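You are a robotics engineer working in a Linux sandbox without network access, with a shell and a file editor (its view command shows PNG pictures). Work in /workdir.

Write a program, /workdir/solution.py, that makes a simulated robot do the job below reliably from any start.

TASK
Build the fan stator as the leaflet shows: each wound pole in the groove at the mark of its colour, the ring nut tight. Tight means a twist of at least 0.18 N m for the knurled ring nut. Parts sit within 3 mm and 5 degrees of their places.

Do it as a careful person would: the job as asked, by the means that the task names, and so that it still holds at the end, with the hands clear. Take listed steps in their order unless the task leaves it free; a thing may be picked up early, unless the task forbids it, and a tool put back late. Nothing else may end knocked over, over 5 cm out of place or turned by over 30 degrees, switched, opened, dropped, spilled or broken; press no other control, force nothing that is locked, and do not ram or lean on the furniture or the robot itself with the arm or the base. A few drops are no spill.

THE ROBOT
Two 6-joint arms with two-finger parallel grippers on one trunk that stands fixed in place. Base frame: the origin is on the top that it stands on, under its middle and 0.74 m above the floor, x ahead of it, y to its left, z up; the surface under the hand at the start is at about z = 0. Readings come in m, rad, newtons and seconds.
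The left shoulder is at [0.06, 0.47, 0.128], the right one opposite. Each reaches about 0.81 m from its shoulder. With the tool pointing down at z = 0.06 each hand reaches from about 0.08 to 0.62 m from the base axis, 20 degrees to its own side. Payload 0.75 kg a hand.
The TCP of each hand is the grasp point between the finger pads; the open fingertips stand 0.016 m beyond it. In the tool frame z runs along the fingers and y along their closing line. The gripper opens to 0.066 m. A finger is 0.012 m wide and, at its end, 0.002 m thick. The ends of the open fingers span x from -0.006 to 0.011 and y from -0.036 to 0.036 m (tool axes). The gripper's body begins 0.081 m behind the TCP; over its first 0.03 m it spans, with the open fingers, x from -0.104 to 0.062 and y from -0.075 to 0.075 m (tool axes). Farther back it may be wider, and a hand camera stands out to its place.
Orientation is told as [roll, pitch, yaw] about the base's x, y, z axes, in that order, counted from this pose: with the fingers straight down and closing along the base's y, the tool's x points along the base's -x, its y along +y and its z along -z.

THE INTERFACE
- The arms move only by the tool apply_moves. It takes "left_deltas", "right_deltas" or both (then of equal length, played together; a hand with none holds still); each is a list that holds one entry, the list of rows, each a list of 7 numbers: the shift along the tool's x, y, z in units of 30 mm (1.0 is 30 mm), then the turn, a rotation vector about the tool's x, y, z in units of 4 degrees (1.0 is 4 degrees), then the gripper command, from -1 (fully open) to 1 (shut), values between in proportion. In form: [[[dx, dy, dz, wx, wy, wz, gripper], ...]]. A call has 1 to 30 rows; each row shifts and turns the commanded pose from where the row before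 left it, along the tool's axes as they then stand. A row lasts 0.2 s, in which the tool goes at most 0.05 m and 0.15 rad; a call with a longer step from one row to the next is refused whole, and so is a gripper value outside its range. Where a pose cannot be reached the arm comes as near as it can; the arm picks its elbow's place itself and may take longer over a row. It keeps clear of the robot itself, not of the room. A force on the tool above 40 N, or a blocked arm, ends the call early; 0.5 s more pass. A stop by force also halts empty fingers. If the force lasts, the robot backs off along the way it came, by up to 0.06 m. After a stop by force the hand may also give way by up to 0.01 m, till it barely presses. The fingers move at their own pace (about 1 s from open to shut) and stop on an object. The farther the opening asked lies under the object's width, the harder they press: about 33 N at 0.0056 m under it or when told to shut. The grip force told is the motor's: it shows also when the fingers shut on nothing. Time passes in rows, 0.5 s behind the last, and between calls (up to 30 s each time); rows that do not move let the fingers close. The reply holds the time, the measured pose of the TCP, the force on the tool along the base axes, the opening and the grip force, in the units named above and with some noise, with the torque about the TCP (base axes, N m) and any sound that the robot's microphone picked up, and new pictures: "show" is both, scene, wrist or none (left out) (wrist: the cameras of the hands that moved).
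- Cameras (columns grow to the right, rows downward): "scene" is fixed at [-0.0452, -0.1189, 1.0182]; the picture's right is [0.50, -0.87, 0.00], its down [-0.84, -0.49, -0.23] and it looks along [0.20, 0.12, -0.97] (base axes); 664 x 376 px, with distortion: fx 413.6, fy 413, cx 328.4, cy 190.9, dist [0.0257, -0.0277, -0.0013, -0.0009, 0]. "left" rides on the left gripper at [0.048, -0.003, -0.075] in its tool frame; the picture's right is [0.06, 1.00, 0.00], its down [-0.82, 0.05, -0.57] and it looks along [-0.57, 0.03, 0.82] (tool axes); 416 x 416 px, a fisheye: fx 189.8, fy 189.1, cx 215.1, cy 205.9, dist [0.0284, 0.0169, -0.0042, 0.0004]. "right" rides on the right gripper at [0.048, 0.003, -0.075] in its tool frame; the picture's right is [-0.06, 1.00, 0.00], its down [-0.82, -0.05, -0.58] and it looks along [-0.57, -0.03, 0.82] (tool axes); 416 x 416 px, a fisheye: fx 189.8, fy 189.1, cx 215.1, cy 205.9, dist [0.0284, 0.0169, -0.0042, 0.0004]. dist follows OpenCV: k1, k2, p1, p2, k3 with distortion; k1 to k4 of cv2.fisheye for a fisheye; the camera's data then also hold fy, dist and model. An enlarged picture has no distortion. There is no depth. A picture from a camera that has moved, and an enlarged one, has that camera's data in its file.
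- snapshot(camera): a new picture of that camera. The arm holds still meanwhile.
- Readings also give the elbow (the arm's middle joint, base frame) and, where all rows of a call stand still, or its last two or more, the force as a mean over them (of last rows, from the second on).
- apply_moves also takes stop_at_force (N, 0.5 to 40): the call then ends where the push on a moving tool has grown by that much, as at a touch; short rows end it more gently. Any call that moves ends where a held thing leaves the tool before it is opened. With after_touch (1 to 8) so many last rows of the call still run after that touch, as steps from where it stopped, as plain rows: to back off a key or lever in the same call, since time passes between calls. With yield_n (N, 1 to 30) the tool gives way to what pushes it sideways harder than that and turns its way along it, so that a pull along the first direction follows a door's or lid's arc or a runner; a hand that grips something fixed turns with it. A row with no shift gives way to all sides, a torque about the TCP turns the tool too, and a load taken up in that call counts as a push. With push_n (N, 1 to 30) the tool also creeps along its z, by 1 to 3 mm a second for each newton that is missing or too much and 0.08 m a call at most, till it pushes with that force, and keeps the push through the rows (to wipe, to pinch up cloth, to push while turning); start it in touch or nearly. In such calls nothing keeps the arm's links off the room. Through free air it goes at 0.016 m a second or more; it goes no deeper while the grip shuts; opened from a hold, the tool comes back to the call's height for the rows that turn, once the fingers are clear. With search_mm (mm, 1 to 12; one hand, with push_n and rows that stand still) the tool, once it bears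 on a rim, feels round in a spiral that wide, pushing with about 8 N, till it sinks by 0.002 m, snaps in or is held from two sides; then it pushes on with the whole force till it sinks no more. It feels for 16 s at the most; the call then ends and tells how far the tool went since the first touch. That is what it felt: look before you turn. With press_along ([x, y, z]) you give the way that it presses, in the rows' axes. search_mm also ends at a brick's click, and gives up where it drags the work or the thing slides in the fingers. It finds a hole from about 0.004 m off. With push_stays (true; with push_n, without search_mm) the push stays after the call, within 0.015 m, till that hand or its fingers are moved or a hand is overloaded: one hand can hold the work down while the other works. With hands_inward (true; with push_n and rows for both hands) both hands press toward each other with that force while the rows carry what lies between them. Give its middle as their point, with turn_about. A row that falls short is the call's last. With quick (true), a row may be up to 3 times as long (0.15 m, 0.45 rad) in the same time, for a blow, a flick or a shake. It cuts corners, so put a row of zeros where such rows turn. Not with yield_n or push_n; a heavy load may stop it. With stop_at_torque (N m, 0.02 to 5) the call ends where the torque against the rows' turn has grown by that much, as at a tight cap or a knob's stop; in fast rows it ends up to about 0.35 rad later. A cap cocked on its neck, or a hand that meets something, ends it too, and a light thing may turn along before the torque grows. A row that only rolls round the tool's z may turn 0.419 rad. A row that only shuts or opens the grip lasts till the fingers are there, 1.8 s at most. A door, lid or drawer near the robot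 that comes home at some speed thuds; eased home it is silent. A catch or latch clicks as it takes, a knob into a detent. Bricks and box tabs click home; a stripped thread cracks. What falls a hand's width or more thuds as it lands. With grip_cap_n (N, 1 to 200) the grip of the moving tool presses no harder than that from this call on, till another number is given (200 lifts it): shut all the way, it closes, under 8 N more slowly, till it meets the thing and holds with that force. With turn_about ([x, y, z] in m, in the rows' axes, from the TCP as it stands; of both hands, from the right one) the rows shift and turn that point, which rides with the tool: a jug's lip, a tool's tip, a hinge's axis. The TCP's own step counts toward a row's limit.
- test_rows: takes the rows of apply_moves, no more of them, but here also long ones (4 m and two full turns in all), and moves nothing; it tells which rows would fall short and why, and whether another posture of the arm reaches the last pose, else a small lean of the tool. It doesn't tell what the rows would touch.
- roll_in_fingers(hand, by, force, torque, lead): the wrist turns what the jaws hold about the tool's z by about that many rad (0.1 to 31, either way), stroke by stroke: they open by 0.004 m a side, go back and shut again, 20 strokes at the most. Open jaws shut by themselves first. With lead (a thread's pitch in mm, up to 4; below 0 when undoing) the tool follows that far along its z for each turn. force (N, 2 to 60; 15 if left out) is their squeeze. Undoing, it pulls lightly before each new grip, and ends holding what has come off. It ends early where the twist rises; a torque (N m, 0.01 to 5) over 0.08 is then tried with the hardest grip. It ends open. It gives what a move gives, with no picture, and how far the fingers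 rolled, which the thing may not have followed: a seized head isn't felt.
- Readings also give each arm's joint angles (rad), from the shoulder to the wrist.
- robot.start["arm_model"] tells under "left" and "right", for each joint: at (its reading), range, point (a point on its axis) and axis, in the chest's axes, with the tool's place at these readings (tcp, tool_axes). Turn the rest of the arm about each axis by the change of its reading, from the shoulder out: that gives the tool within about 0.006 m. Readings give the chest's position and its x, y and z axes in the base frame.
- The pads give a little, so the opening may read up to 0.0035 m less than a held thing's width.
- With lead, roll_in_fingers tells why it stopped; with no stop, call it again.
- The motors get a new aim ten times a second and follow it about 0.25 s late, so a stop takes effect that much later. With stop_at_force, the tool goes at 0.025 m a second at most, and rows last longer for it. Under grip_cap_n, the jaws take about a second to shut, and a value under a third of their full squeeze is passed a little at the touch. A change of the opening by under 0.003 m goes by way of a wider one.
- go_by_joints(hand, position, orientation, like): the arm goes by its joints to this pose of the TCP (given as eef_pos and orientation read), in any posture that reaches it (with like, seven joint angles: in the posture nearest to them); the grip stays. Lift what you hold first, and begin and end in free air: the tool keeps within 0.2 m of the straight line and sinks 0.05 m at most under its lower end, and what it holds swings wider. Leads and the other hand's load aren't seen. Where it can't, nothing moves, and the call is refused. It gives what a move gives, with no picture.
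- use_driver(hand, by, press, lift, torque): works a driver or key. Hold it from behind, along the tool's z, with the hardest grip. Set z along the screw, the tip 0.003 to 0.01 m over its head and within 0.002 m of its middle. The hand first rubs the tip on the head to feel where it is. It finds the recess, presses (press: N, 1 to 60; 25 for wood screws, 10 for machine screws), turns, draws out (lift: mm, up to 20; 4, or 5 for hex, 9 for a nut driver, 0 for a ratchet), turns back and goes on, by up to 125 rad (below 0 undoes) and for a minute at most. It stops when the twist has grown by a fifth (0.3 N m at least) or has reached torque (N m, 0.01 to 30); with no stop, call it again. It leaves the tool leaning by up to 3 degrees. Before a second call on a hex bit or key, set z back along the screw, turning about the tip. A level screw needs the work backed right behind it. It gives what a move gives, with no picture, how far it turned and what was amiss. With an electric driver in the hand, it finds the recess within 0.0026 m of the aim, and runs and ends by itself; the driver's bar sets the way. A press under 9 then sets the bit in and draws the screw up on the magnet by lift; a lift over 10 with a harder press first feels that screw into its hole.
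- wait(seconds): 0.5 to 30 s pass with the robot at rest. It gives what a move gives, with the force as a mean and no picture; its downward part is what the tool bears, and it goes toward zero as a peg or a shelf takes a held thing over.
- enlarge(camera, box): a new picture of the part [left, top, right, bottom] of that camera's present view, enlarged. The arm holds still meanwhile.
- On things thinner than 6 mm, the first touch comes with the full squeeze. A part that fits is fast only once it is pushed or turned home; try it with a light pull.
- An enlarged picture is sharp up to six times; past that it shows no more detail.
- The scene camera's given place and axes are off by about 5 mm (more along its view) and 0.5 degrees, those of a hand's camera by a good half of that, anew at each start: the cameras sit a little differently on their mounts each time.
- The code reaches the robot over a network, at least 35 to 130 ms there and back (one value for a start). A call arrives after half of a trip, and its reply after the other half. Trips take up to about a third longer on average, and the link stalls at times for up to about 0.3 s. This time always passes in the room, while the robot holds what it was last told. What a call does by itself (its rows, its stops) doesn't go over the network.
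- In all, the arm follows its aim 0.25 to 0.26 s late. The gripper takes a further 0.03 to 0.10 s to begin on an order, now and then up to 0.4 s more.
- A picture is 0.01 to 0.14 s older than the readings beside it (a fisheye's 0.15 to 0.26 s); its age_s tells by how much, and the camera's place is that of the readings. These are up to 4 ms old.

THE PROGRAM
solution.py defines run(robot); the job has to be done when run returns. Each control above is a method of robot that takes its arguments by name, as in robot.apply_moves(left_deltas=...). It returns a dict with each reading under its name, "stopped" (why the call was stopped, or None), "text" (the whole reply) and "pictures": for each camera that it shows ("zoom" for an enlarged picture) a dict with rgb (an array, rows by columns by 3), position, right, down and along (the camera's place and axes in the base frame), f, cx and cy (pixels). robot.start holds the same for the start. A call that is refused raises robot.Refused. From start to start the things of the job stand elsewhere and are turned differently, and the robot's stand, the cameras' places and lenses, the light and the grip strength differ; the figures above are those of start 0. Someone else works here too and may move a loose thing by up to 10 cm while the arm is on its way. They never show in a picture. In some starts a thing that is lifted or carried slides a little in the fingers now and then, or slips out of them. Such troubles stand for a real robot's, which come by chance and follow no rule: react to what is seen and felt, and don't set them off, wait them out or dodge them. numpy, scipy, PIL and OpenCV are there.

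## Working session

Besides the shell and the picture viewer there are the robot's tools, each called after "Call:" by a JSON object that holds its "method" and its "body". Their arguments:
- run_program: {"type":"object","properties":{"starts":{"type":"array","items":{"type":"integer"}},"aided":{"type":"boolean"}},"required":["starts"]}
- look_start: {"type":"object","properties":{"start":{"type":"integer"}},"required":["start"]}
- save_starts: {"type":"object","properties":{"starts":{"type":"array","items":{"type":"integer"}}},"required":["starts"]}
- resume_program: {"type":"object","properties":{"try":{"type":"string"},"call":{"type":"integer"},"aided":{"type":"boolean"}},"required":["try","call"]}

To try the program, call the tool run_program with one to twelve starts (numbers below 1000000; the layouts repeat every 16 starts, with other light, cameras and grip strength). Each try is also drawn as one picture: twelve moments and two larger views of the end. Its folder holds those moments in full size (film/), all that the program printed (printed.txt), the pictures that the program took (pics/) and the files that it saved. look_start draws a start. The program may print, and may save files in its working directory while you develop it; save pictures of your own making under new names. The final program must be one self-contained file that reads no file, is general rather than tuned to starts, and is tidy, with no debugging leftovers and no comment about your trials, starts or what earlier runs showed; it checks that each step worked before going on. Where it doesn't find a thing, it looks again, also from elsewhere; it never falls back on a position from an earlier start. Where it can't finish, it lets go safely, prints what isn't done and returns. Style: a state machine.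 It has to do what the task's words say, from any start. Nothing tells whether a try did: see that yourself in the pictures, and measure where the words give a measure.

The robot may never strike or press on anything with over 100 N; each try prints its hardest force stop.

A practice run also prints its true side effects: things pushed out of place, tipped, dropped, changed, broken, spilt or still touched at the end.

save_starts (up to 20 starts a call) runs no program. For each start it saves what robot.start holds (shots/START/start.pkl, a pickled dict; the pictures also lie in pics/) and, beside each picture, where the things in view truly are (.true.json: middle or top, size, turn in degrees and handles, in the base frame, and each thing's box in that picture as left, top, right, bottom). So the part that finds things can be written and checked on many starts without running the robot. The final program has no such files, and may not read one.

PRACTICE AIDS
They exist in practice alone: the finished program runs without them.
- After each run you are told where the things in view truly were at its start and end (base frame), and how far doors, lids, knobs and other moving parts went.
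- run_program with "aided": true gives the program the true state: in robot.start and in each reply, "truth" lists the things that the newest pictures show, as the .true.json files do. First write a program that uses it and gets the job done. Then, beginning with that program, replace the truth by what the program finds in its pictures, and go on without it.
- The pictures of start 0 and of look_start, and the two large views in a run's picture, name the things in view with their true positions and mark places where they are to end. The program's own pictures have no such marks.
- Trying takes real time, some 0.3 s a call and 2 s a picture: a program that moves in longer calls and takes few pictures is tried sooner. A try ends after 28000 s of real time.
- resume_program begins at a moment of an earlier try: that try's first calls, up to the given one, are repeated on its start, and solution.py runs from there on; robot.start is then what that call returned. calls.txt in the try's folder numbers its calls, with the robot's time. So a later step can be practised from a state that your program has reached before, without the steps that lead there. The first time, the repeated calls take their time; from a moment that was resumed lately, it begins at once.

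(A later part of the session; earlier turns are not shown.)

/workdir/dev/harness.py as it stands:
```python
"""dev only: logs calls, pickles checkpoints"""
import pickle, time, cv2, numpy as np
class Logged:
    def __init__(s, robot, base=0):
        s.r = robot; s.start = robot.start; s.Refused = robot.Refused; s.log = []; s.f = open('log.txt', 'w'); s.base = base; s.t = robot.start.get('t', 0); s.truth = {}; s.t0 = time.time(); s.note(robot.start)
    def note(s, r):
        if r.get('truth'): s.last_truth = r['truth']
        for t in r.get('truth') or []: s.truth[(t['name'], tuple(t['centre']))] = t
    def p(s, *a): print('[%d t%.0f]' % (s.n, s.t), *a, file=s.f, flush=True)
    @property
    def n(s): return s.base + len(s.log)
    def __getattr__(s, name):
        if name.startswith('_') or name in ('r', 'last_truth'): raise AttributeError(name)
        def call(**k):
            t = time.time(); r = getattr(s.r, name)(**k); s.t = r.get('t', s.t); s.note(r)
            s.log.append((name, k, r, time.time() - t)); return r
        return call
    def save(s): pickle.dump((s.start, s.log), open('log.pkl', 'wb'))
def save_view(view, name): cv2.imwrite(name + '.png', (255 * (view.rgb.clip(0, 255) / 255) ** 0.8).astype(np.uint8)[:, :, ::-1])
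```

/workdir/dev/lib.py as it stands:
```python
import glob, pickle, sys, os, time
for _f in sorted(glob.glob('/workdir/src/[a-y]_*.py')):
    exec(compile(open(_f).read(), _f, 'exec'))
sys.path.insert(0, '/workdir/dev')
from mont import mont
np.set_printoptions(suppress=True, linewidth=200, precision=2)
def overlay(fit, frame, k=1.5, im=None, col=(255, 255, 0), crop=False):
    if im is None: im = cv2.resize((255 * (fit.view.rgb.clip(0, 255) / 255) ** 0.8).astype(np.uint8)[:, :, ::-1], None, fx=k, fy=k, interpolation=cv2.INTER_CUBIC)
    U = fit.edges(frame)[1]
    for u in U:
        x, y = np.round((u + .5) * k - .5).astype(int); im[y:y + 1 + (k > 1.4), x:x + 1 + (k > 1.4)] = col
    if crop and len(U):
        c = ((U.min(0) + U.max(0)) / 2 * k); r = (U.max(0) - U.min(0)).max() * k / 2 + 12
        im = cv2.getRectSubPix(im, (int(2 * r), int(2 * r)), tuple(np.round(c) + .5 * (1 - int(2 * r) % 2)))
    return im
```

```bash
cd /workdir && sed -n 236,272p src/m_job.py; cat src/h_lookout.py
```

```text
            return self.choose
        arm.take(part, centred(inverse(arm.tool) @ part.frame, grasp))
        arm.glide(arm.stages(arm.tool)[3], 0.008)
        if not self.sight_load(1.5 * MM):
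            self.planner.failed.append((arm, planned))
            return self.put_aside
        return self.carry if self.move.stand is None else self.set_down

    def lose(self):
        """Looks for a part that has slipped out of the fingers."""
        _, arm, part, grasp, _, _ = self.move
        print(f"The {part.name} has slipped out of the fingers.")
        self.bench.parts.remove(part)
        arm.let_go(grasp.opening)
        arm.rise_to(0.11)
        arm.grip(WIDEST)
        if self.move.seat is not None and self.misfit(part, self.move.seat)[0] < 15 * MM:
            self.bench.parts.append(part)
            return self.check_seat
        self.lookout.look(arm)
        for point in (part.middle, self.bench.middle):
            if self.lookout.missing() and self.overlook(arm, point * (1, 1, 0), 0.26):
                self.lookout.look(arm)
        return self.choose

    def put_aside(self):
        """Lifts a part that can't go where it was meant to, and finds a stand for it."""
        arm, part = self.move.arm, self.move.part
        if arm.opening < 1 * MM:
            return self.lose
        self.tries += 1
        arm.rise_to(arm.tool[2, 3] + SHAFT_TOP + 5 * MM - apply(part.frame, part.shape.corners)[:, 2].min())
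        self.sight_load()
        stand = self.planner.any_stand(arm, part, self.move.grasp._replace(frame=inverse(part.hold)))
        if stand is None or self.tries > MOST_TRIES:
            return self.give_up(f"the {part.name} could not be put down")
        self.move = self.move._replace(stand=stand, seat=None)
# ---------------------------------------------------------------- keeping the map true

class Lookout:
    """Looks through the cameras and enters what they show in the map."""

    def __init__(self, bench):
        self.bench, self.poles = bench, PoleFinder()

    def screens(self, eye, point, parts):
        """Those of the parts, and of the fingers, that may hide the surroundings of the point from the camera."""
        to_camera = inverse(eye.camera)
        return eye.screens() + [(part.shape, to_camera @ part.frame) for part in parts if norm(part.middle - point) < 0.15]

    def sight_hub(self, eye):
        """The bare hub's pose in the frame of a camera that may be some degrees off, or None."""
        view = eye.close_up(self.bench.hub[:3, 3], 0.09)
        frame = view and hub_by_marks(view, inverse(view.frame) @ self.bench.hub)
        if frame is None:
            return None
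        fit = Fit(view, HUB, screens=eye.screens())
        frame = fit.refine(frame)
        return frame if fit.quality > 0.3 and (view.frame @ frame)[2, 2] > np.cos(12 * DEG) else None

    def search_hub(self, eye):
        """Finds the hub anywhere in the middle of the bench; returns whether it did."""
        before = self.bench.hub
        view = eye.close_up(before[:3, 3], 0.24)
        if view is None:
            return False
        self.bench.move_hub(guess_hub(view, before, self.bench.filled()))
        if not self.track_hub(eye, (0.02, 0.1)):
            self.bench.move_hub(before)
            return False
        hub, lens = self.bench.hub, eye.camera[:3, 3]
        foot = lens + (hub[:3, 3] - lens) * lens[2] / (lens[2] - hub[2, 3])
        self.bench.move_hub(pose(swing(hub[:3, 2], Z) @ hub[:3, :3], foot))
        return True

    def track_hub(self, eye, slack=(0.004, 0.02)):
        """Corrects the hub's pose from a close picture; returns whether the hub is about where it was."""
        bench = self.bench
        view = eye.close_up(apply(bench.hub, DISC_TOP * Z), 0.076)
        if view is None:
            return False
        others = [part for part in bench.parts if part.seat is None or part.shape is not POLE]
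        fit = Fit(view, assembly(bench.filled()), screens=self.screens(eye, bench.hub[:3, 3], others))
        frame = fit.refine(fit.slide(inverse(view.frame) @ bench.hub, 7 * MM), (9, 6, 4, 3, 2, 2), slack)
        if fit.quality > 0.26:
            bench.move_hub(view.frame @ frame)
        return fit.quality > 0.26

    def spot_hub(self, eye):
        """Corrects the hub's pose, also where it has been pushed aside; returns whether it showed."""
        return self.track_hub(eye) or self.search_hub(eye) and self.track_hub(eye)

    def part_fit(self, eye, part):
        """A fit for a close picture of the part, and the reaches that narrow it down; None where it's out of sight."""
        view = eye.close_up(part.middle, part.shape.radius + 7 * MM)
        if view is None:
            return None, None
        others = [other for other in self.bench.parts if other is not part]
        screens = self.screens(eye, part.middle, others) + [(HUB_CORE, inverse(view.frame) @ self.bench.hub)]
        scale = view.focus[0] / norm(part.middle - view.frame[:3, 3]) * MM
        return Fit(view, part.shape, part.kind, screens), np.maximum(np.array([2, 1.5, 1.1, 0.8, 0.55, 0.4, 0.35]) * scale, 1.5)

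    def track(self, eye, part):
        """Corrects a part's pose from a close picture; returns whether the part is about where it was."""
        fit, reaches = self.part_fit(eye, part)
        if fit is None:
            return False
        frame = fit.refine(fit.slide(inverse(eye.camera) @ part.frame, 6 * MM), reaches)
        if fit.quality > 0.25:
            part.frame = eye.camera @ frame
        return fit.quality > 0.25

    def height_over(self, eye, part, seat):
        """How far above its seat a part shows in its groove or on the shaft; None where it doesn't show there."""
        before, base = part.frame, self.bench.hub @ seat
        part.frame = base @ shift(8 * MM * Z)
        fit, reaches = self.part_fit(eye, part)
        part.frame = before
        if fit is None:
            return None
        if part.shape is NUT:
            fit.shape = NUT_FACE
        frames = [inverse(eye.camera) @ base @ shift(height * MM * Z) for height in np.arange(-1.5, 20, 1.5)]
        play = raster(5, 0.4 * MM).reshape(-1, 3) @ frames[0][:3, :3].T
        scores = np.array([fit.scan(frame, play, reaches[4]) for frame in frames])
        level, move = np.unravel_index(scores.argmax(), scores.shape)
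        frame = eye.camera @ fit.refine(shift(play[move]) @ frames[level], reaches[3:], (0.001, 0.02))
        if fit.quality < (0.28 if part.shape is NUT else 0.22):
            return None
        part.frame = frame
        return (inverse(base) @ frame)[2, 3]

    def seatings(self, eye, parts):
        """For each of these fitted parts that shows, its height over its seat and its twist in the groove."""
        found = {}
        for part in parts:
            if part.shape is not POLE:
                height = self.height_over(eye, part, part.seat)
                if height is not None:
                    found[part] = height, 0.0
            elif self.track(eye, part):
                frame = inverse(self.bench.hub @ part.seat) @ part.frame
                found[part] = apply(frame, POLE.centre)[2] - POLE.centre[2], turn_vector(frame[:3, :3])[2]
        return found

    def track_load(self, arm, doubt, guided=None):
        """Measures how the part sits in the fingers; returns whether it showed there.

        It counts as unmoved but for the doubt, or as guided to that pose, unless it fits clearly better otherwise.
        """
        part = arm.load
        fit, reaches = self.part_fit(arm, part)
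        tool, pads = inverse(arm.camera) @ arm.tool, apply(inverse(part.hold), -3 * MM * Z)
        kept = fit.refine(tool @ part.hold, reaches[1:], (doubt, doubt / 0.05), pads)
        found = [(1.1 * fit.evidence, fit.quality, kept)]
        if guided is not None:
            frame = fit.refine(fit.slide(inverse(arm.camera) @ guided, 2 * MM), reaches[2:], (0.002, 0.02))
            found.append((1.25 * fit.evidence, fit.quality, frame))
        slides = np.array([(x, 0, z) for x in np.arange(-6, 6.1, 0.5) for z in np.arange(-3, 9, 1.5)]) * MM @ tool[:3, :3].T
        for angles in (np.arange(-9, 10, 3), np.r_[-48:-11:4, 12:49:4]):
            pivoted = [nudged(kept, np.r_[0, 0, 0, tool[:3, 1] * angle * DEG], pads) for angle in angles]
            scores = np.array([fit.scan(frame, slides, reaches[4]) for frame in pivoted])
            ranking = np.argsort(-scores.max(1))[:2]
            for index in ranking:
                frame = fit.refine(shift(slides[scores[index].argmax()]) @ pivoted[index], reaches[2:], (0.003, 0.1), pads)
                found.append((fit.evidence, fit.quality, frame))
            if max(quality for _, quality, _ in found) > 0.27 and abs(angles[ranking[0]]) < 9:
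                break
        _, quality, frame = max(found, key=lambda entry: entry[0])
        if quality > 0.18:
            part.hold = inverse(tool) @ frame
            part.frame = arm.tool @ part.hold
        return quality > 0.18

    def examine(self, eye, kind, point, known=None):
        """The pose of a part of this kind that lies near the point, or None."""
        view = eye.close_up(point, SHAPES[kind].radius + 12 * MM)
        if view is None:
            return None
        if kind in MARKS:
            frame, score = self.poles.find(view, kind, point, known)
            convincing = score > 0.8
        else:
            screens = eye.screens() + [(HUB_CORE, inverse(view.frame) @ self.bench.hub)]
            frame, score = find_round(view, SHAPES[kind], point, known, screens)
            convincing = score > (0.32 if kind == COPPER or known is not None or abs(frame[2, 2]) > 0.7 else 0.42)
        if not convincing:
            return None
        corners = apply(frame, SHAPES[kind].corners)
        ground = DISC_TOP * (norm((corners - self.bench.hub[:3, 3])[:, :2]) < MARK_RADIUS)
        return frame if -0.015 < (corners[:, 2] - ground).min() < 0.07 else None

    def taken(self, part, frame):
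        """Whether another part is where this pose would put the part."""
        return any(norm(apply(frame, part.shape.centre) - other.middle) < (20 if POLE in (part.shape, other.shape) else 8) * MM
                   for other in self.bench.parts if other is not part)

    def revisit(self, eye, part):
        """Examines a loose part anew; returns whether it is still there."""
        frame = self.examine(eye, part.kind, part.middle, part.frame)
        if frame is None or self.taken(part, frame):
            return self.track(eye, part)
        part.frame, part.seen_from = frame, norm(part.middle - eye.camera[:3, 3])
        return True

    def check_on(self, eye, part):
        """Brings the map up to date for a loose part and its surroundings."""
        near = [other for other in self.bench.parts
                if other is not part and other.seat is None and norm(other.middle - part.middle) < 0.075]
        if not self.revisit(eye, part):
            self.bench.parts.remove(part)
        for other in near:
            self.revisit(eye, other)
        self.look(eye, 0.3)

    def strays(self, view, kind, reach):
        """Places on the bench or the hub where the picture has this kind's colour and the map has nothing."""
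        bench, lens = self.bench, view.frame[:3, 3]
        masks = [(np.uint8((view.share(kind) > 0.5) & (norm(view.chroma) > 0.095)), 70)]
        if kind == COPPER and kind in self.missing():
            masks.append((np.uint8(view.share(BLACK) > 0.5), 700))
        known = [apply(part.frame, part.shape.centre + (part.shape.corners - part.shape.centre) * 1.2) for part in bench.parts
                 if part.seat is None or part.kind == kind or kind == COPPER or part.kind == YELLOW and kind == BRASS]
        known += [apply(bench.hub, mark + raster(3, 12 * MM).reshape(-1, 3)) for mark in MARK_PLACES]
        places = []
        for mask, least in masks:
            for corners in known:
                if apply(inverse(view.frame), corners)[:, 2].min() > 0:
                    cv2.fillConvexPoly(mask, cv2.convexHull(view.project(corners).round().astype(np.int32)), 0)
            _, _, stats, middles = cv2.connectedComponentsWithStats(cv2.morphologyEx(mask, cv2.MORPH_CLOSE, np.ones((3, 3))))
            for area, pixel in sorted(zip(stats[1:, cv2.CC_STAT_AREA], middles[1:]), key=lambda blob: -blob[0])[:60]:
                ray = view.ray(pixel)
                for ground, radius in ((4 * MM, np.inf), (HUB_TOP, 0.06), (HUB_TOP + 17 * MM, 0.035)):
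                    distance = (SHAPES[kind].centre[2] + ground - lens[2]) / min(ray[2], -1e-3)
                    point = lens + distance * ray
                    to_leaflet = inverse(bench.leaflet)
                    printed = LEAFLET.cast(apply(to_leaflet, lens), (to_leaflet[:3, :3] @ ray)[None])[0][0] < distance + 0.04
                    if (0 < distance < reach and least < area * (distance / view.focus[0] / MM) ** 2 < 4000 and not printed
                            and (np.abs(point - bench.middle)[:2] < (0.36, 0.62)).all()
                            and norm((point - bench.hub[:3, 3])[:2]) < radius):
                        places.append(point)
        return places

    def look(self, eye, reach=0.45):
        """Takes a wide picture and examines whatever the map doesn't explain or knows only from afar."""
        view, parts = eye.snapshot(), self.bench.parts
        if isinstance(eye, Arm):
            self.bench.paint(view)
        for part in parts:
            if part.seat is None and part.hold is None and norm(part.middle - view.frame[:3, 3]) < part.seen_from - 0.12:
                self.revisit(eye, part)
        for kind in SHAPES:
            tried = []
            for point in self.strays(view, kind, reach):
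                explained = [part.middle for part in parts if part.seat is None or kind not in self.missing()]
                if any(norm(point - other) < 28 * MM for other in tried + explained):
                    continue
                tried.append(point)
                frame = self.examine(eye, kind, point)
                if frame is not None:
                    self.enter(view, Part(kind, frame, norm(point - view.frame[:3, 3])))
        return view

    def enter(self, view, new):
        """Adds a part; where that makes one too many, the one that has left its place goes."""
        parts = self.bench.parts
        if self.taken(new, new.frame):
            return
        alike = [part for part in parts if part.kind == new.kind]
        if len(alike) == LEAFLET_STEPS.count(new.kind):
            share = view.share(new.kind)

            def presence(part):
                pixels = view.project(part.middle + raster(12, 3 * MM))
                return sample(share, pixels).mean() + 0.1 * (1 - view.inside(pixels).mean()) + 0.3 * norm(part.middle - new.middle)

            parts.remove(min(alike, key=lambda part: presence(part) + (part.hold is not None)))
        parts.append(new)

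    def missing(self):
        kinds = [part.kind for part in self.bench.parts]
        return [kind for kind in SHAPES if kinds.count(kind) < LEAFLET_STEPS.count(kind)]
```

```bash
cd /workdir && cat dev/drive.py dev/stub.py dev/res.sh dev/build.py; grep -n "" runs/037_start19/log.txt | awk -F: '$1>0' | wc -l; grep -n "596" runs/037_start19/log.txt | head
```

```text
"""dev only: runs the Job with logging and checkpoints"""
import lib, traceback, builtins, functools
from lib import *
from harness import *
R = None
class V(str):
    __repr__ = str.__str__
def r1(v, k=1e3, n=1): return V('[' + ' '.join('%.*f' % (n, x) for x in np.ravel(v) * k) + ']')
def wrap(cls, name, after):
    f = getattr(cls, name)
    @functools.wraps(f)
    def g(*a, **k):
        t = time.process_time(); out = f(*a, **k)
        try: after(out, time.process_time() - t, *a, **k)
        except Exception: R.p('logerr', traceback.format_exc())
        return out
    setattr(cls, name, g)
FRESH = dict(inspections=0, nut_heights=[])
LAST = {}; DATA = False; LIMIT = 900
def near_truth(p, kind):
    key = {RED: 'red w', YELLOW: 'yellow w', BLUE: 'blue w', COPPER: 'conn', BRASS: 'nut'}[kind]
    T = [t for t in getattr(R, 'last_truth', []) if key in t['name']]
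    if not T: return ''
    t = min(T, key=lambda t: norm(p - t['centre'])); return 'true-err %s tilt %s' % (r1(p - t['centre'], 1e3, 0), t['tilt'])
def pack(v): return {k: (x.astype(np.float16) if k == 'rgb' else x) for k, x in vars(v).items() if k not in ('chroma', 'light', 'tint', 'picture')}
def pic(name, im): cv2.imwrite('z%03d_%s.jpg' % (R.n, name), im, [1, 90])
def hooks():
    wrap(Fit, 'refine', lambda o, t, s, *a, **k: (LAST.update(fit=s, frame=o), LAST.setdefault('qs', []).append(s.quality)))
    wrap(Eye, 'close_up', lambda o, t, *a, **k: LAST.update(view=o))
    wrap(PoleFinder, 'find', lambda o, t, *a, **k: LAST.update(score=o[1], found=o[0]))
    fr = lib.find_round
    def find_round(*a, **k):
        o = fr(*a, **k); LAST.update(score=o[1], found=o[0]); return o
    lib.find_round = find_round
    def ex(o, t, s, eye, kind, point, known=None):
        v = LAST['view']
        if v is None: return R.p('  examine no view', NAMES[kind], r1(point, 1e3, 0))
        f = LAST['found']; c = point if f is None else apply(f, SHAPES[kind].centre)
        R.p('  examine', eye.name, NAMES[kind], 'OK' if o is not None else 'no', '%.2f' % LAST['score'], r1(c, 1e3, 0), '' if f is None else ('up', r1(f[2, :3], 1, 2), 'low', r1(apply(f, SHAPES[kind].corners)[:, 2].min())), near_truth(c, kind), 'cpu %.1f' % t)
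        if DATA: pickle.dump((pack(v), kind, point, R.last_truth, eye.screens() and (eye.opening, eye.screens()[0][1]), s.bench.hub), open('ex%03d.pkl' % R.n, 'wb'))
        if f is not None: pic('ex', overlay(Fit(v, SHAPES[kind], kind), inverse(v.frame) @ f, 1))
    wrap(Lookout, 'examine', ex)
    def tr(o, t, s, eye, part):
        F = LAST['fit']; R.p('  track', NAMES[part.kind], o, '%.2f' % F.quality, r1(part.middle), 'up', r1(part.frame[2, :3], 1, 2), near_truth(part.middle, part.kind)); pic('tr', overlay(F, LAST['frame'], 1))
    wrap(Lookout, 'track', tr)
    def ho(o, t, s, eye, part, seat):
        F = LAST['fit']; R.p('  height', NAMES[part.kind], o and round(o * 1e3, 1), '%.2f' % F.quality, near_truth(part.middle, part.kind)); pic('ho', overlay(F, LAST['frame'], 1))
        if DATA and LAST['view']: pickle.dump(dict(view=pack(LAST['view']), kind=part.kind, seat=seat, tool=inverse(eye.camera) @ eye.tool, opening=eye.opening, hub=s.bench.hub, others=[(p.kind, p.frame) for p in s.bench.parts if p is not part], truth=getattr(R, 'last_truth', None), state=LAST['state']), open('ho%04d.pkl' % R.n, 'wb'))
    wrap(Lookout, 'height_over', ho)
    tl = Lookout.track_load
    def track_load(s, arm, doubt, guided=None):
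        part = arm.load; before = part.hold.copy(); LAST['qs'] = []; t = time.process_time(); o = tl(s, arm, doubt, guided); F = LAST['fit']; h = inverse(part.hold); t = time.process_time() - t
        R.p('  load', NAMES[part.kind], o, r1(LAST['qs'], 1, 2), r1(part.middle), 'up', r1(part.frame[2, :3], 1, 2), near_truth(part.middle, part.kind), 'hold', r1(h[:3, 3]), r1(h[:3, 2], 1, 2), 'cpu %.1f' % t if t > 1 else '')
        pic('ld', overlay(F, inverse(arm.camera) @ part.frame, 1))
        if DATA: pickle.dump(dict(view=pack(F.view), kind=part.kind, before=before, after=part.hold, tool=inverse(arm.camera) @ arm.tool, opening=arm.opening, hub=s.bench.hub, others=[(p.kind, p.frame) for p in s.bench.parts if p is not part], truth=getattr(R, 'last_truth', None), state=LAST['state'], doubt=doubt), open('ld%04d.pkl' % R.n, 'wb'))
        return o
    Lookout.track_load = track_load
    def th(o, t, s, eye, slack=0):
        F = LAST['fit']; R.p('  track hub', o, '%.2f' % F.quality, r1(s.bench.hub[:3, 3])); pic('hub', overlay(F, LAST['frame'], 1, col=(255, 0, 255)))
    wrap(Lookout, 'track_hub', th); wrap(Lookout, 'search_hub', lambda o, t, s, eye: R.p('  SEARCH hub', eye.name, o, r1(s.bench.hub[:3, 3]), 'cpu %.1f' % t))
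    wrap(Lookout, 'seatings', lambda o, t, s, eye, parts: R.p('  SEATINGS', [(NAMES[p.kind][:3], r1(h), r1(a, 1 / DEG)) for p, (h, a) in o.items()], 'true', [t['yaw'] for t in getattr(R, 'last_truth', []) if 'wound' in t['name']]))
    wrap(Lookout, 'sight_hub', lambda o, t, s, eye: R.p('  sight hub', eye.name, o is not None and r1((eye.camera @ o)[:3, 3]), '%.2f' % LAST['fit'].quality if 'fit' in LAST else ''))
    wrap(Arm, 'find_fingertips', lambda o, t, s: R.p('  tips', s.name, o, r1(s.tips), '%.2f' % LAST['fit'].quality))
    def nm(o, t, s, parts):
        R.p('  PLAN', o and ('%.1f' % o.cost, o.arm.name, o.part.name, r1(o.part.middle, 1e3, 0), 'up', r1(o.part.frame[2, :3], 1, 1), 'z', r1(o.grasp.frame[:3, 2], 1, 1), 'y', r1(o.grasp.frame[:3, 1], 1, 0), r1(o.grasp.frame[:3, 3], 1e3, 0), 'op %.0f' % (o.grasp.opening * 1e3), 'seat' if o.stand is None else ('stand', r1(apply(o.stand, o.part.shape.centre), 1e3, 0), r1(o.stand[2, :3], 1, 1))), 'cpu %.1f' % t)
    wrap(Planner, 'next_move', nm); wrap(Planner, 'clearing_move', nm)
    wrap(Job, 'misfit', lambda o, t, s, part, seat: R.p('  MISFIT %.1f %.1f %.1f' % (o[0] * 1e3, o[1] * 1e3, o[2] / DEG), r1(apply(inverse(s.bench.hub @ seat) @ part.frame, DOVETAIL * (part.shape is POLE))[:2] - DOVETAIL[:2] * (part.shape is POLE)), r1(turn_vector((inverse(s.bench.hub @ seat) @ part.frame)[:3, :3]), 1 / DEG)))
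    wrap(Arm, 'close_in', lambda o, t, s, goal: R.p('  close_in err', r1((inverse(goal) @ s.tool)[:3, 3]), r1(turn_vector((inverse(goal) @ s.tool)[:3, :3]), 1 / DEG)))
    wrap(Bench, 'outline_flats', lambda o, t, s: R.p('  fixtures', [(r1(f[:2, 3], 1e3, 0), round(np.arctan2(f[1, 0], f[0, 0]) / DEG)) for f in [s.leaflet, s.hub @ s.plate] + s.boards], 'cpu %.1f' % t))
    wrap(Bench, 'route', lambda o, t, s, arm, goal, margin=0: (o is None or len(o) > 1 or t > .5) and R.p('  route', arm.name, o and len(o), 'cpu %.1f' % t))
    def fo(o, t, s, path, stride=.045, free=True):
        R.motion.append(('follow', s.name, s.joints, s.reading - s.command, s.joints - np.array(path)[-1], s.bias.copy(), stride, free))
    wrap(Arm, 'follow', fo)
    def la(o, t, s, goal, tolerance=0):
        e = s.tool[:3, 3] - goal[:3, 3]
        if norm(e) > .002: R.p('  land err', r1(e), 'bias', r1(s.bias, 1e3, 0))
    wrap(Arm, 'land', la)
    def pl(o, t, s, rows, **k):
        txt = R.log[-1][2]['text']; x = [l for l in txt.split('\n') if not l.startswith(('t:', 'left_', 'right_', 'chest', 'left joints', 'right joints'))]
        if x or k: R.p('  play', s.name, {a: b for a, b in k.items() if a != 'press_along'}, x, 'tool', r1(s.tool[:3, 3]), 'op', s.opening, 'T', s.torque[2])
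    wrap(Arm, 'play', pl)
def dump(job, state, name):
    eyes = job.bench.arms + [job.scene]; poles = job.lookout.poles
    for e in eyes + [job]: e.robot = None
    job.lookout.poles = None
    pickle.dump((R.n, job, state and state.__name__), open(name, 'wb'))
    for e in eyes + [job]: e.robot = R
    job.lookout.poles = poles
def run(robot, resume=None, stop=None):
    global R
    R = Logged(robot); R.motion = []; hooks(); lib.print = lambda *a: (R.p('PRINT', *a), builtins.print(*a))
    try:
        if resume:
            R.base, job, name = pickle.load(open(resume, 'rb')); job.lookout.poles = PoleFinder(); job.planner.grasps = all_grasps(); state = getattr(job, name) if name else job.choose
            for e in job.bench.arms + [job.scene, job]: e.robot = R
            for k, v in FRESH.items(): vars(job).setdefault(k, v)
        else:
            job = Job(R); state = job.find_hub
        while state:
            LAST['state'] = state.__name__; R.p('STATE', state.__name__, 'real %.0f' % (time.time() - R.t0))
            if state.__name__ in ('choose', 'screw'): dump(job, state, 'ck%04d.pkl' % R.n)
            if stop and stop(job, state): break
            state = job.step(state) if hasattr(job, 'step') else state()
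            if R.n - R.base > LIMIT: R.p('LIMIT'); break
        dump(job, state, 'end.pkl'); R.p('END real %.0f' % (time.time() - R.t0))
    except Exception:
        R.p(traceback.format_exc()); raise
    finally:
        pickle.dump(R.motion, open('motion.pkl', 'wb'))
import sys; sys.path.insert(0, '/workdir/dev')
import drive
drive.DATA = True
def run(robot): drive.run(robot)
#!/bin/bash
# usage: res.sh 032_start6 393 'stop expr'
cat > /workdir/solution.py <<X
import sys; sys.path.insert(0, '/workdir/dev')
import drive
drive.DATA = True
def run(robot): drive.run(robot, resume='/workdir/runs/$1/ck$(printf %04d $2).pkl', stop=lambda job, state: ${3:-False})
X
"""concatenates src into one file"""
import glob, sys
parts = [open(f).read().rstrip('\n') for f in sorted(glob.glob('/workdir/src/[a-y]_*.py'))]
open(sys.argv[1] if len(sys.argv) > 1 else '/workdir/solution.py', 'w').write('\n\n\n'.join(parts) + '\n')
753
398:[408 t596]   close_in err [1.2 0.6 0.8] [-0.1 0.4 0.2]
583:[596 t894] STATE choose real 980
584:[596 t894]   MISFIT 127.3 -38.3 179.6 [-82.9 -96.6] [155.2 90.7 -0.5]
585:[596 t894]   PLAN None cpu 31.9
```

```bash
cd /workdir && sed -n 575,753p runs/037_start19/log.txt | cut -c1-210
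```

```text
[582 t874]   play right {'grip_cap_n': 200} [] tool [277.4 -8.8 71.9] op 0.0267 T -0.01
[582 t874] STATE put_aside real 959
[584 t875]   load ring nut True [0.45 0.69 0.70] [275.0 -10.1 79.9] up [0.01 -0.01 -1.00] true-err [5 -1 1] tilt 179 hold [-2.4 2.1 9.0] [-0.01 -0.00 1.00] 
[584 t875] STATE set_down real 961
[584 t875]   route right 3 cpu 0.3
[587 t884]   load ring nut True [0.60 0.67 0.63] [148.3 11.9 63.0] up [0.00 -0.00 -1.00] true-err [4 -1 1] tilt 180 hold [-2.5 2.4 8.6] [-0.01 0.01 1.00] 
[590 t888]   play right {'push_n': 3} [] tool [146.6 11.9 4.8] op 0.0267 T -0.04
[595 t894]   examine right ring nut OK 0.74 [150 13 8] ('up', [-0.00 0.00 -1.00], 'low', [1.3]) true-err [5 -1 1] tilt 180 cpu 2.0
[596 t894] STATE choose real 980
[596 t894]   MISFIT 127.3 -38.3 179.6 [-82.9 -96.6] [155.2 90.7 -0.5]
[596 t894]   PLAN None cpu 31.9
[599 t934]   examine left ring nut OK 0.79 [150 13 8] ('up', [-0.00 0.00 -1.00], 'low', [1.3]) true-err [5 -1 1] tilt 180 cpu 1.2
[600 t934]   PLAN None cpu 27.4
[600 t934]   PLAN ('3.3', 'right', 'ring nut', [150 13 8], 'up', [-0.0 0.0 -1.0], 'z', [0.0 -0.0 1.0], 'y', [-0 -1 0], [0 -0 10], 'op 42', ('stand', [200 -137 15], [0.0 0.0 -1.0])) cpu 1.3
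[600 t934] STATE approach real 1057
[603 t971]   examine right ring nut OK 0.77 [150 13 7] ('up', [-0.00 -0.00 -1.00], 'low', [0.6]) true-err [5 -1 0] tilt 180 cpu 1.2
[604 t971] STATE grasp real 1078
[606 t974]   track ring nut True 0.60 [150.0 12.4 6.9] up [-0.01 -0.00 -1.00] true-err [5 -2 -0] tilt 180
[607 t976]   close_in err [0.2 0.6 0.0] [-0.1 0.0 0.5]
[608 t977]   play right {'grip_cap_n': 200} [] tool [149.5 12.8 3.7] op 0.0265 T 0.0
[609 t980] STATE put_aside real 1084
[609 t980] STATE lose real 1084
[609 t980] PRINT The ring nut has slipped out of the fingers.
[614 t984]   examine right ring nut OK 0.82 [159 -26 14] ('up', [-0.01 1.00 0.04], 'low', [-0.0]) true-err [5 -2 -0] tilt 90 cpu 1.4
[614 t984] STATE choose real 1089
[614 t984]   MISFIT 115.3 -39.2 87.7 [-49.7 -104.0] [79.1 44.5 45.2]
[614 t984]   PLAN ('3.2', 'right', 'ring nut', [159 -26 14], 'up', [-0.0 1.0 0.0], 'z', [-0.1 -0.7 -0.7], 'y', [-1 0 0], [-0 -2 5], 'op 42', ('stand', [150 -87 13], [0.2 1.0 -0.0])) cpu 18.4
[614 t984] STATE approach real 1108
[614 t984]   route right 2 cpu 0.1
[617 t1012]   examine right ring nut OK 0.69 [159 -27 15] ('up', [-0.18 0.98 -0.00], 'low', [1.3]) true-err [5 -3 1] tilt 90 cpu 1.8
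[618 t1012] STATE grasp real 1126
[620 t1016]   track ring nut True 0.64 [159.4 -27.2 14.5] up [-0.04 1.00 -0.01] true-err [5 -3 0] tilt 90
[622 t1019]   close_in err [0.8 0.6 0.7] [-0.3 0.1 0.0]
[623 t1020]   play right {'grip_cap_n': 200} [] tool [158.1 -25.3 11.4] op 0.0267 T -0.07
[625 t1023]   load ring nut True [0.65 0.62 0.59] [158.1 -26.4 74.1] up [-0.04 1.00 0.00] true-err [5 -2 0] tilt 90 hold [-0.5 -2.6 4.8] [-0.13 -0.74 -0.66] 
[625 t1023] STATE set_down real 1133
[625 t1023]   route right 2 cpu 0.4
[627 t1029]   load ring nut True [0.65 0.58 0.67] [147.5 -89.0 71.3] up [0.17 0.98 0.01] true-err [3 -2 0] tilt 91 hold [-0.5 -2.5 4.7] [-0.13 -0.74 -0.66] 
[630 t1034]   play right {'push_n': 3} [] tool [151.4 -86.8 11.2] op 0.0267 T -0.06
[635 t1039]   examine right ring nut OK 0.68 [149 -89 15] ('up', [0.17 0.98 -0.00], 'low', [1.4]) true-err [2 -2 1] tilt 90 cpu 1.5
[636 t1039] STATE choose real 1152
[636 t1039]   MISFIT 140.9 -37.8 89.9 [6.9 -140.8] [88.6 -15.2 0.3]
[636 t1039]   PLAN ('3.7', 'right', 'ring nut', [149 -89 15], 'up', [0.2 1.0 -0.0], 'z', [-0.1 -0.7 -0.7], 'y', [1 -0 0], [-0 -2 5], 'op 42', ('stand', [200 -137 15], [0.0 0.0 1.0])) cpu 2.5
[636 t1039] STATE approach real 1155
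[636 t1039]   route right 2 cpu 0.5
[638 t1050]   examine right ring nut OK 0.59 [151 -89 15] ('up', [-0.12 0.99 -0.00], 'low', [1.1]) true-err [4 -2 1] tilt 90 cpu 1.5
[639 t1050] STATE grasp real 1163
[641 t1054]   track ring nut True 0.62 [151.6 -89.4 14.1] up [0.09 1.00 0.00] true-err [5 -2 0] tilt 90
[642 t1056]   close_in err [-0.2 0.2 -0.2] [-0.1 -0.1 -0.2]
[643 t1058]   play right {'grip_cap_n': 200} [] tool [153.9 -89.0 11.0] op 0.027 T 0.01
[645 t1060]   load ring nut True [0.67 0.76 0.27] [151.9 -88.8 75.8] up [0.08 1.00 -0.01] true-err [4 -2 -0] tilt 90 hold [-0.5 -3.3 4.0] [-0.12 -0.75 -0.65] 
[645 t1060] STATE set_down real 1169
[645 t1060]   route right 2 cpu 0.3
[647 t1065]   load ring nut True [0.75 0.71 0.73] [199.3 -139.3 72.8] up [0.00 -0.00 1.00] true-err [5 -2 -0] tilt 180 hold [-0.5 -3.3 4.0] [-0.12 -0.75 -0.65] 
[650 t1069]   play right {'push_n': 3} [] tool [196.9 -134.3 12.7] op 0.027 T 0.03
[655 t1075]   examine right ring nut OK 0.77 [200 -136 15] ('up', [0.00 0.00 1.00], 'low', [8.5]) true-err [6 -2 0] tilt 180 cpu 1.2
[656 t1075] STATE choose real 1186
[656 t1075]   MISFIT 145.1 -44.4 0.2 [71.1 -126.4] [-0.2 -0.0 -59.4]
[656 t1075]   PLAN ('0.6', 'right', 'ring nut', [200 -136 15], 'up', [0.0 0.0 1.0], 'z', [0.0 0.0 -1.0], 'y', [-1 0 0], [-1 -3 4], 'op 42', 'seat') cpu 0.1
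[656 t1075] STATE approach real 1186
[656 t1075]   route right 2 cpu 0.2
[659 t1084]   examine right ring nut OK 0.66 [198 -135 16] ('up', [-0.00 0.00 1.00], 'low', [9.1]) true-err [4 -1 1] tilt 180 cpu 1.6
[660 t1084] STATE grasp real 1193
[662 t1088]   track ring nut True 0.64 [197.7 -135.1 15.7] up [-0.02 0.00 1.00] true-err [4 -1 1] tilt 180
[663 t1090]   close_in err [0.1 -1.0 -0.3] [0.1 0.1 -0.2]
[664 t1091]   play right {'grip_cap_n': 200} [] tool [194.8 -133.8 12.4] op 0.027 T 0.01
[665 t1094] STATE put_aside real 1199
[666 t1095]   play right {} ['stopped in row 2 (right hand): the held thing left the tool; the commanded pose is now the measured one'] tool [194.4 -133.9 75.9] op 0.0 T 0.0
[667 t1095] PRINT An arm was held up: stopped in row 2 (right hand): the held thing left the tool; the commanded pose is now the measured one
[667 t1095] STATE recover real 1200
[667 t1095] STATE put_aside real 1200
[667 t1095] STATE lose real 1200
[667 t1095] PRINT The ring nut has slipped out of the fingers.
[670 t1100]   MISFIT 146.7 19.8 0.7 [70.0 -128.9] [0.3 0.7 -60.1]
[672 t1100]   examine right ring nut OK 0.70 [183 -143 14] ('up', [0.49 0.02 0.87], 'low', [2.1]) true-err [3 -1 1] tilt 151 cpu 1.6
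[672 t1100] STATE choose real 1206
[672 t1100]   MISFIT 158.1 -44.1 29.1 [71.0 -141.2] [15.7 -25.9 56.4]
[672 t1100]   PLAN ('0.7', 'right', 'ring nut', [183 -143 14], 'up', [0.5 0.0 0.9], 'z', [0.0 0.0 -1.0], 'y', [-0 -1 0], [3 -1 4], 'op 42', 'seat') cpu 0.2
[672 t1100] STATE approach real 1206
[674 t1108]   examine right ring nut OK 0.79 [183 -144 14] ('up', [0.49 0.01 0.87], 'low', [1.6]) true-err [3 -2 1] tilt 151 cpu 1.7
[675 t1108] STATE grasp real 1214
[677 t1112]   track ring nut True 0.70 [183.9 -144.3 13.2] up [0.48 0.05 0.87] true-err [4 -2 0] tilt 151
[679 t1116]   close_in err [0.9 -1.6 -0.7] [0.1 0.1 0.2]
[680 t1116]   play right {'grip_cap_n': 200} [] tool [189.3 -144.2 14.2] op 0.0265 T -0.06
[682 t1119]   load ring nut True [0.67 0.65 0.67] [183.0 -141.1 73.2] up [0.48 0.05 0.88] true-err [4 -2 1] tilt 151 hold [5.4 -2.2 4.6] [0.01 -0.00 -1.00] 
[682 t1119] STATE carry real 1221
[682 t1119]   route right 2 cpu 0.1
[684 t1124]   track hub True 0.33 [275.1 -11.8 -0.4]
[684 t1124]   MISFIT 1.1 76.1 0.2 [-1.1 0.2] [-0.1 -0.2 -0.4]
[685 t1124]   load ring nut True [0.69 0.61 0.62] [274.0 -12.3 135.3] up [0.00 -0.01 1.00] true-err [5 -1 0] tilt 180 hold [5.5 -2.2 4.5] [0.01 -0.00 -1.00] 
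[685 t1124] STATE align real 1228
[687 t1128]   track hub True 0.36 [275.3 -11.8 -0.6]
[687 t1128]   MISFIT 0.2 26.5 0.0 [-0.0 -0.2] [0.0 -0.0 -0.4]
[688 t1128]   load ring nut True [0.62 0.58 0.69] [275.4 -11.4 86.1] up [0.03 0.01 1.00] true-err [5 -1 2] tilt 180 hold [5.0 -2.1 3.7] [-0.02 -0.01 -1.00] 
[688 t1128]   MISFIT 0.6 27.2 1.7 [0.5 -0.2] [0.5 -1.6 -0.6]
[688 t1128] STATE lower real 1233
[690 t1132]   play right {'push_n': 3.5} [] tool [281.4 -5.5 71.1] op 0.0265 T 0.03
[692 t1133]   track hub True 0.33 [275.5 -11.6 0.0]
[692 t1133]   MISFIT 3.3 15.3 0.9 [3.3 -0.3] [-0.4 -0.8 0.2]
[693 t1133]   load ring nut True [0.23 0.66 0.64 0.68 0.61] [276.6 -9.4 75.0] up [-0.15 0.02 0.99] true-err [6 -1 1] tilt 172 hold [6.2 -2.4 4.6] [0.14 -0.04 -0.99] 
[693 t1133]   MISFIT 1.5 15.6 8.5 [1.5 0.0] [1.3 8.4 0.4]
[694 t1136] STATE align real 1243
[696 t1138]   track hub True 0.36 [275.2 -12.0 -0.5]
[696 t1138]   MISFIT 0.8 23.2 0.3 [-0.3 -0.7] [-0.2 0.2 0.1]
[697 t1138]   load ring nut True [0.64 0.63 0.61] [275.5 -12.1 82.2] up [-0.01 -0.01 1.00] true-err [5 -2 1] tilt 180 hold [6.1 -2.4 4.6] [0.14 -0.04 -0.99] 
[697 t1138]   MISFIT 0.8 23.2 0.3 [-0.3 -0.8] [-0.2 0.2 0.1]
[697 t1138] STATE lower real 1248
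[699 t1142]   play right {'push_n': 3.5} [] tool [279.7 -7.3 66.5] op 0.0265 T 0.01
[701 t1143]   track hub True 0.35 [275.3 -12.2 -0.4]
[701 t1143]   MISFIT 0.4 9.1 0.3 [-0.4 0.0] [0.3 -0.1 0.1]
[702 t1143]   load ring nut True [0.64 0.69 0.53 0.67] [274.7 -12.1 68.0] up [-0.00 -0.01 1.00] true-err [5 -2 1] tilt 180 hold [6.2 -2.3 4.8] [0.14 -0.04 -0.99] 
[702 t1143]   MISFIT 0.4 8.9 0.1 [-0.4 0.0] [0.1 -0.1 -0.0]
[702 t1143] STATE start_nut real 1254
[703 t1146]   play right {'grip_cap_n': 12} [] tool [280.8 -8.1 67.0] op 0.027 T 0.01
[704 t1150]   play right {'push_n': 3} ['stopped in row 18 (right hand): the held thing left the tool; the commanded pose is now the measured one'] tool [268.3 10.7 66.6] op 0.0 T -0.02
[706 t1152] STATE screw real 1262
[709 t1158]   track hub False 0.10 [275.3 -12.2 -0.4]
[711 t1158]   track hub True 0.30 [277.1 -7.6 -0.3]
[711 t1158]   SEARCH hub right True [277.2 -7.5 0.0] cpu 1.2
[712 t1158]   track hub True 0.34 [277.1 -7.8 -0.2]
[713 t1158]   height ring nut 0.5 0.57 true-err [5 -2 -0] tilt 180
[715 t1164]   close_in err [0.5 0.1 -1.8] [-0.0 -0.1 -0.2]
[716 t1165]   play right {'grip_cap_n': 18} [] tool [279.9 -5.9 58.0] op 0.0273 T 0.0
[717 t1172]   play right {'stop_at_torque': 0.12} [] tool [274.6 -10.0 58.9] op 0.0273 T 0.0
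[718 t1175]   play right {'stop_at_torque': 0.12} [] tool [274.0 -6.2 59.1] op 0.0273 T -0.03
[718 t1175] STATE screw real 1288
[721 t1180]   track hub True 0.36 [277.2 -7.5 -0.4]
[722 t1180]   height ring nut 1.2 0.67 true-err [6 -2 0] tilt 180
[723 t1182]   close_in err [-0.4 -0.7 -0.2] [0.1 -0.0 -0.5]
[724 t1184]   play right {'grip_cap_n': 18} [] tool [278.8 -6.4 55.0] op 0.027 T -0.01
[725 t1190]   play right {'stop_at_torque': 0.12} [] tool [275.3 -9.8 54.8] op 0.027 T 0.05
[726 t1194]   play right {'stop_at_torque': 0.12} [] tool [275.0 -6.4 54.6] op 0.027 T 0.01
[726 t1194] STATE screw real 1311
[729 t1198]   track hub False 0.20 [277.2 -7.5 -0.4]
[731 t1198]   track hub True 0.36 [277.5 -7.5 0.2]
[731 t1198]   SEARCH hub right True [277.4 -7.6 0.0] cpu 1.3
[732 t1198]   track hub True 0.35 [277.5 -7.5 0.3]
[733 t1198]   height ring nut 1.1 0.71 true-err [5 -1 1] tilt 180
[735 t1203]   close_in err [0.3 -0.5 1.6] [0.2 -0.1 -0.2]
[736 t1205]   play right {'grip_cap_n': 18} [] tool [279.2 -5.7 55.2] op 0.027 T 0.01
[737 t1211]   play right {'stop_at_torque': 0.12} [] tool [274.7 -10.4 56.6] op 0.027 T 0.01
[738 t1215]   play right {'stop_at_torque': 0.12} [] tool [273.9 -6.0 57.1] op 0.027 T 0.01
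[738 t1215] STATE screw real 1331
[741 t1219]   track hub False 0.18 [277.5 -7.5 0.3]
[743 t1219]   track hub True 0.35 [277.2 -7.8 -0.4]
[743 t1219]   SEARCH hub right True [277.3 -7.7 0.0] cpu 1.1
[744 t1219]   track hub True 0.35 [277.1 -7.9 -0.8]
[745 t1219]   height ring nut 0.8 0.68 true-err [5 -2 -0] tilt 180
[746 t1223]   close_in err [0.6 -0.4 -1.0] [-0.1 0.4 -0.6]
[747 t1225]   play right {'grip_cap_n': 18} [] tool [279.0 -5.7 56.3] op 0.027 T -0.03
[748 t1234]   play right {'stop_at_torque': 0.12} [] tool [275.2 -10.5 54.8] op 0.027 T 0.04
[749 t1237]   play right {'stop_at_torque': 0.12} [] tool [275.4 -6.6 54.8] op 0.0267 T 0.01
[749 t1237] STATE screw real 1368
[752 t1242]   track hub False 0.20 [277.1 -7.9 -0.8]
[754 t1242]   track hub True 0.34 [277.5 -7.7 0.2]
[754 t1242]   SEARCH hub right True [277.4 -7.8 0.0] cpu 0.9
[755 t1242]   track hub True 0.37 [277.5 -7.8 0.2]
[756 t1242]   height ring nut 0.7 0.72 true-err [5 -2 0] tilt 180
[758 t1247]   close_in err [1.1 -0.4 -0.2] [0.2 0.0 -0.2]
[759 t1248]   play right {'grip_cap_n': 18} [] tool [280.7 -5.6 57.1] op 0.0267 T -0.03
[760 t1255]   play right {'stop_at_torque': 0.12} [] tool [275.3 -11.1 57.3] op 0.0267 T 0.02
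[761 t1258]   play right {'stop_at_torque': 0.12} [] tool [274.0 -6.3 57.9] op 0.0267 T 0.06
[761 t1258] STATE screw real 1397
[764 t1262]   track hub False 0.19 [277.5 -7.8 0.2]
[766 t1262]   track hub True 0.34 [277.5 -7.8 -0.4]
[766 t1262]   SEARCH hub right True [277.6 -7.7 0.0] cpu 0.9
[767 t1262]   track hub True 0.35 [277.4 -7.8 -0.5]
[768 t1262]   height ring nut 0.8 0.72 true-err [6 -2 -0] tilt 180
[770 t1268]   close_in err [0.7 0.1 0.4] [-0.2 0.1 -0.6]
[770 t1268] STATE lift_off real 1409
[770 t1268] PRINT The thread has not caught the ring nut.
[770 t1268]   MISFIT 1.1 0.8 0.1 [0.7 -0.8] [-0.0 0.1 0.1]
[771 t1269]   play right {'grip_cap_n': 6} [] tool [279.4 -6.4 55.3] op 0.0275 T -0.03
[773 t1272]   play right {'grip_cap_n': 200} [] tool [278.8 -5.9 68.1] op 0.0267 T -0.03
[773 t1272] STATE put_aside real 1414
[775 t1273]   load ring nut True [0.44 0.63 0.59] [277.2 -7.4 78.7] up [-0.02 0.00 -1.00] true-err [5 -1 1] tilt 179 hold [2.0 0.8 11.7] [0.01 0.01 1.00] 
[781 t1285]   play right {'push_n': 3} [] tool [279.6 -5.2 55.1] op 0.0267 T -0.01
[785 t1293] PRINT Not done, because the ring nut could not be put down. Still to fit: ring nut - the nut is not tight.
[785 t1293] END real 1433
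```

```bash
cd /workdir && cat dev/ed.py dev/t_plan2.py dev/t_why2.py dev/off.py; grep -n "PRINT\|STATE tighten\|STATE lift_off" runs/037_start21/log.txt | cut -c1-150 | head -40
```

```text
def sub(f, a, b):
    f='/workdir/'+f; s=open(f).read(); assert s.count(a)==1, (f,a,s.count(a)); open(f,'w').write(s.replace(a,b))
def cut(f, a, b, new):
    """replace from the start of a up to (not including) b"""
    f='/workdir/'+f; s=open(f).read(); assert s.count(a)==1, (f,a,s.count(a)); i=s.index(a); j=s.index(b,i+1) if b else len(s); open(f,'w').write(s[:i]+new+s[j:])
from off import *
from drive import r1
import collections
def show(o): return o and ('%.1f' % o.cost, o.arm.name, o.part.name, r1(o.part.middle, 1e3, 0), 'up', r1(o.part.frame[2, :3], 1, 1), 'z', r1(o.grasp.frame[:3, 2], 1, 1), 'y', r1(o.grasp.frame[:3, 1], 1, 0), r1(o.grasp.frame[:3, 3], 1e3, 0), 'w %.0f op %.0f' % (o.grasp.width*1e3, o.grasp.opening * 1e3), 'seat' if o.stand is None else ('stand', r1(apply(o.stand, o.part.shape.centre), 1e3, 0), r1(o.stand[2, :3], 1, 1)))
if __name__=='__main__':
  for f in sys.argv[1:]:
    job=load('/workdir/runs/%s.pkl'%f); job.planner.failed=[]
    for p in job.bench.parts:
        if p.seat is None and (abs(p.frame[2,2])<.98):
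            t=time.process_time(); m=job.planner.next_move([p]); c=None if m else job.planner.clearing_move([p]); print(f,p.name,r1(p.middle,1e3,0),show(m) or ('CLEAR',show(c)),'%.1f'%(time.process_time()-t))
  print(collections.Counter(round(g.width*1e3) for g in job.planner.grasps[POLE]))
from off import *
from drive import r1
import collections
job=load('/workdir/runs/%s.pkl'%sys.argv[1]); P=job.planner; B=job.bench
tgt=np.array([float(x) for x in sys.argv[2:4]])/1e3
part=min(B.parts,key=lambda p:norm(p.middle[:2]-tgt)); print(part.name,r1(part.middle),r1(part.frame[:3,:3].T,1,2))
for arm in P.arms:
    print(arm.name,r1(arm.limits,1,2),r1(arm.offsets))
    G=P.grasps[part.shape]; c=collections.Counter()
    for g in G:
        tool=part.frame@g.frame; lean=np.arccos(-tool[2,2])/DEG
        if lean>62: continue
        q=arm.solve(arm.stages(tool))
        if np.isnan(q).any(): c['nan']+=1; continue
        room=np.minimum(q-arm.limits[0],arm.limits[1]-q)
        if room.min()<.03: c['limit J%d stage %d'%(room.min(0).argmin()+1,room.min(1).argmin())]+=1; continue
        if np.ptp(q,axis=0).max()>.7: c['ptp']+=1; continue
        w=[why(B,arm,x,g.opening,part) for x in q]
        k=int(np.argmin([x[0] for x in w]))
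        print('w%.0f op%.0f lean %.0f'%(g.width*1e3,g.opening*1e3,lean),r1(g.frame[:3,3],1e3,0),'z',r1(tool[:3,2],1,1),'x',r1(tool[:3,0],1,1),k,w[k])
    print(c)
from lib import *
import lib
def load(path):
    n, job, name = pickle.load(open(path, 'rb'))
    if job.planner: job.planner.grasps = all_grasps()
    return job
def why(bench, arm, q, opening=WIDEST, but=None, floor=0.):
    upper, fore, tcp = arm.links(q); tool = tcp @ shift(arm.tips); local, room = hand_points(opening); hand = apply(tool, local)
    elbow = arm.shoulder + upper @ UPPER_ARM
    pts = np.vstack([hand, arm.shoulder + ELBOW_POINTS @ upper.T, elbow + np.linspace(0.06, 0.26, 5)[:, None] * fore[:, 2]]); room = np.r_[room, np.full(len(ELBOW_POINTS), 6 * MM), np.full(5, .022)]
    names = {id(v): k for k, v in vars(lib).items() if isinstance(v, Shape)}
    out = [(names[id(s)], s.gap(apply(inverse(f), pts)) - room) for s, f in bench.obstacles(but)] + [('floor', bench.floor_gap(pts - floor * Z) - room)]
    out += [('ownfore', rod_gap(np.where((local[:,2:]>-.17),hand,9), elbow, elbow + .22 * fore[:, 2], .022)), ('ownupper', rod_gap(hand, arm.shoulder, elbow, .045))]
    out = sorted((round(g.min() * 1e3, 1), n, tuple((local[g.argmin()] * 1e3).round().astype(int).tolist()) if g.argmin() < len(local) else 'arm') for n, g in out)[:2]
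    return round(bench.clearance(arm, q[None], opening, but, floor=floor)[0] * 1e3, 1), [(float(a), b, c) for a, b, c in out]
import json
def pictures(run):
    """call number -> picture dict"""
    d='/workdir/runs/%s/'%run
    calls=[int(l.split()[0]) for l in open(d+'calls.txt') if l.split()[-1] in('enlarge','snapshot')]
    files=sorted(glob.glob(d+'pics/*.png'),key=lambda f:int(os.path.basename(f).split('_')[0]))
    files=[f for f in files if not os.path.basename(f).startswith('000_')]
    assert len(files)==len(calls),(len(files),len(calls))
    return dict(zip(calls,files))
def view_of(job, eye, f, opening=None):
    p=json.load(open(f[:-4]+'.json')); p['rgb']=cv2.imread(f)[:,:,::-1]
    if isinstance(eye,Arm):
        eye.reading=eye.solve_tcp(camera_frame(p)@inverse(eye.mount_given))
        if opening is not None: eye.opening=opening
    return View(p,eye.gains,eye.camera)
331:[252 t386] PRINT An arm was held up: stopped in row 10 (right hand): the held thing left the tool; the commanded pose is now the measured one
335:[252 t386] PRINT The yellow pole has slipped out of the fingers.
551:[397 t598] PRINT An arm was held up: stopped in row 10 (left hand): the held thing left the tool; the commanded pose is now the measured one
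555:[397 t598] PRINT The blue pole has slipped out of the fingers.
715:[512 t767] PRINT An arm was held up: stopped in row 10 (right hand): the held thing left the tool; the commanded pose is now the measured one
719:[512 t767] PRINT The ring nut has slipped out of the fingers.
877:[639 t964] STATE tighten real 1009
920:[681 t1000] STATE tighten real 1066
964:[724 t1037] STATE tighten real 1130
1003:[762 t1072] STATE tighten real 1186
1042:[799 t1106] STATE lift_off real 1234
1043:[799 t1106] PRINT The thread has not caught the ring nut.
1047:[802 t1110] PRINT An arm was held up: stopped in row 5 (left hand): the held thing left the tool; the commanded pose is now the measured one
1051:[802 t1110] PRINT The ring nut has slipped out of the fingers.
1070:[814 t1121] STATE lift_off real 1251
1071:[814 t1121] PRINT The thread has not caught the ring nut.
1075:[817 t1126] PRINT An arm was held up: stopped in row 5 (left hand): the held thing left the tool; the commanded pose is now the measured one
1079:[817 t1126] PRINT The ring nut has slipped out of the fingers.
1099:[830 t1139] STATE lift_off real 1267
1100:[830 t1139] PRINT The thread has not caught the ring nut.
1104:[833 t1143] PRINT An arm was held up: stopped in row 5 (left hand): the held thing left the tool; the commanded pose is now the measured one
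1108:[833 t1143] PRINT The ring nut has slipped out of the fingers.
1128:[846 t1156] STATE lift_off real 1284
1129:[846 t1156] PRINT The thread has not caught the ring nut.
1133:[849 t1161] PRINT An arm was held up: stopped in row 5 (left hand): the held thing left the tool; the commanded pose is now the measured one
1146:[860 t1180] PRINT Not done, because the ring nut could not be put down. Still to fit: ring nut - the nut is not tight.
```

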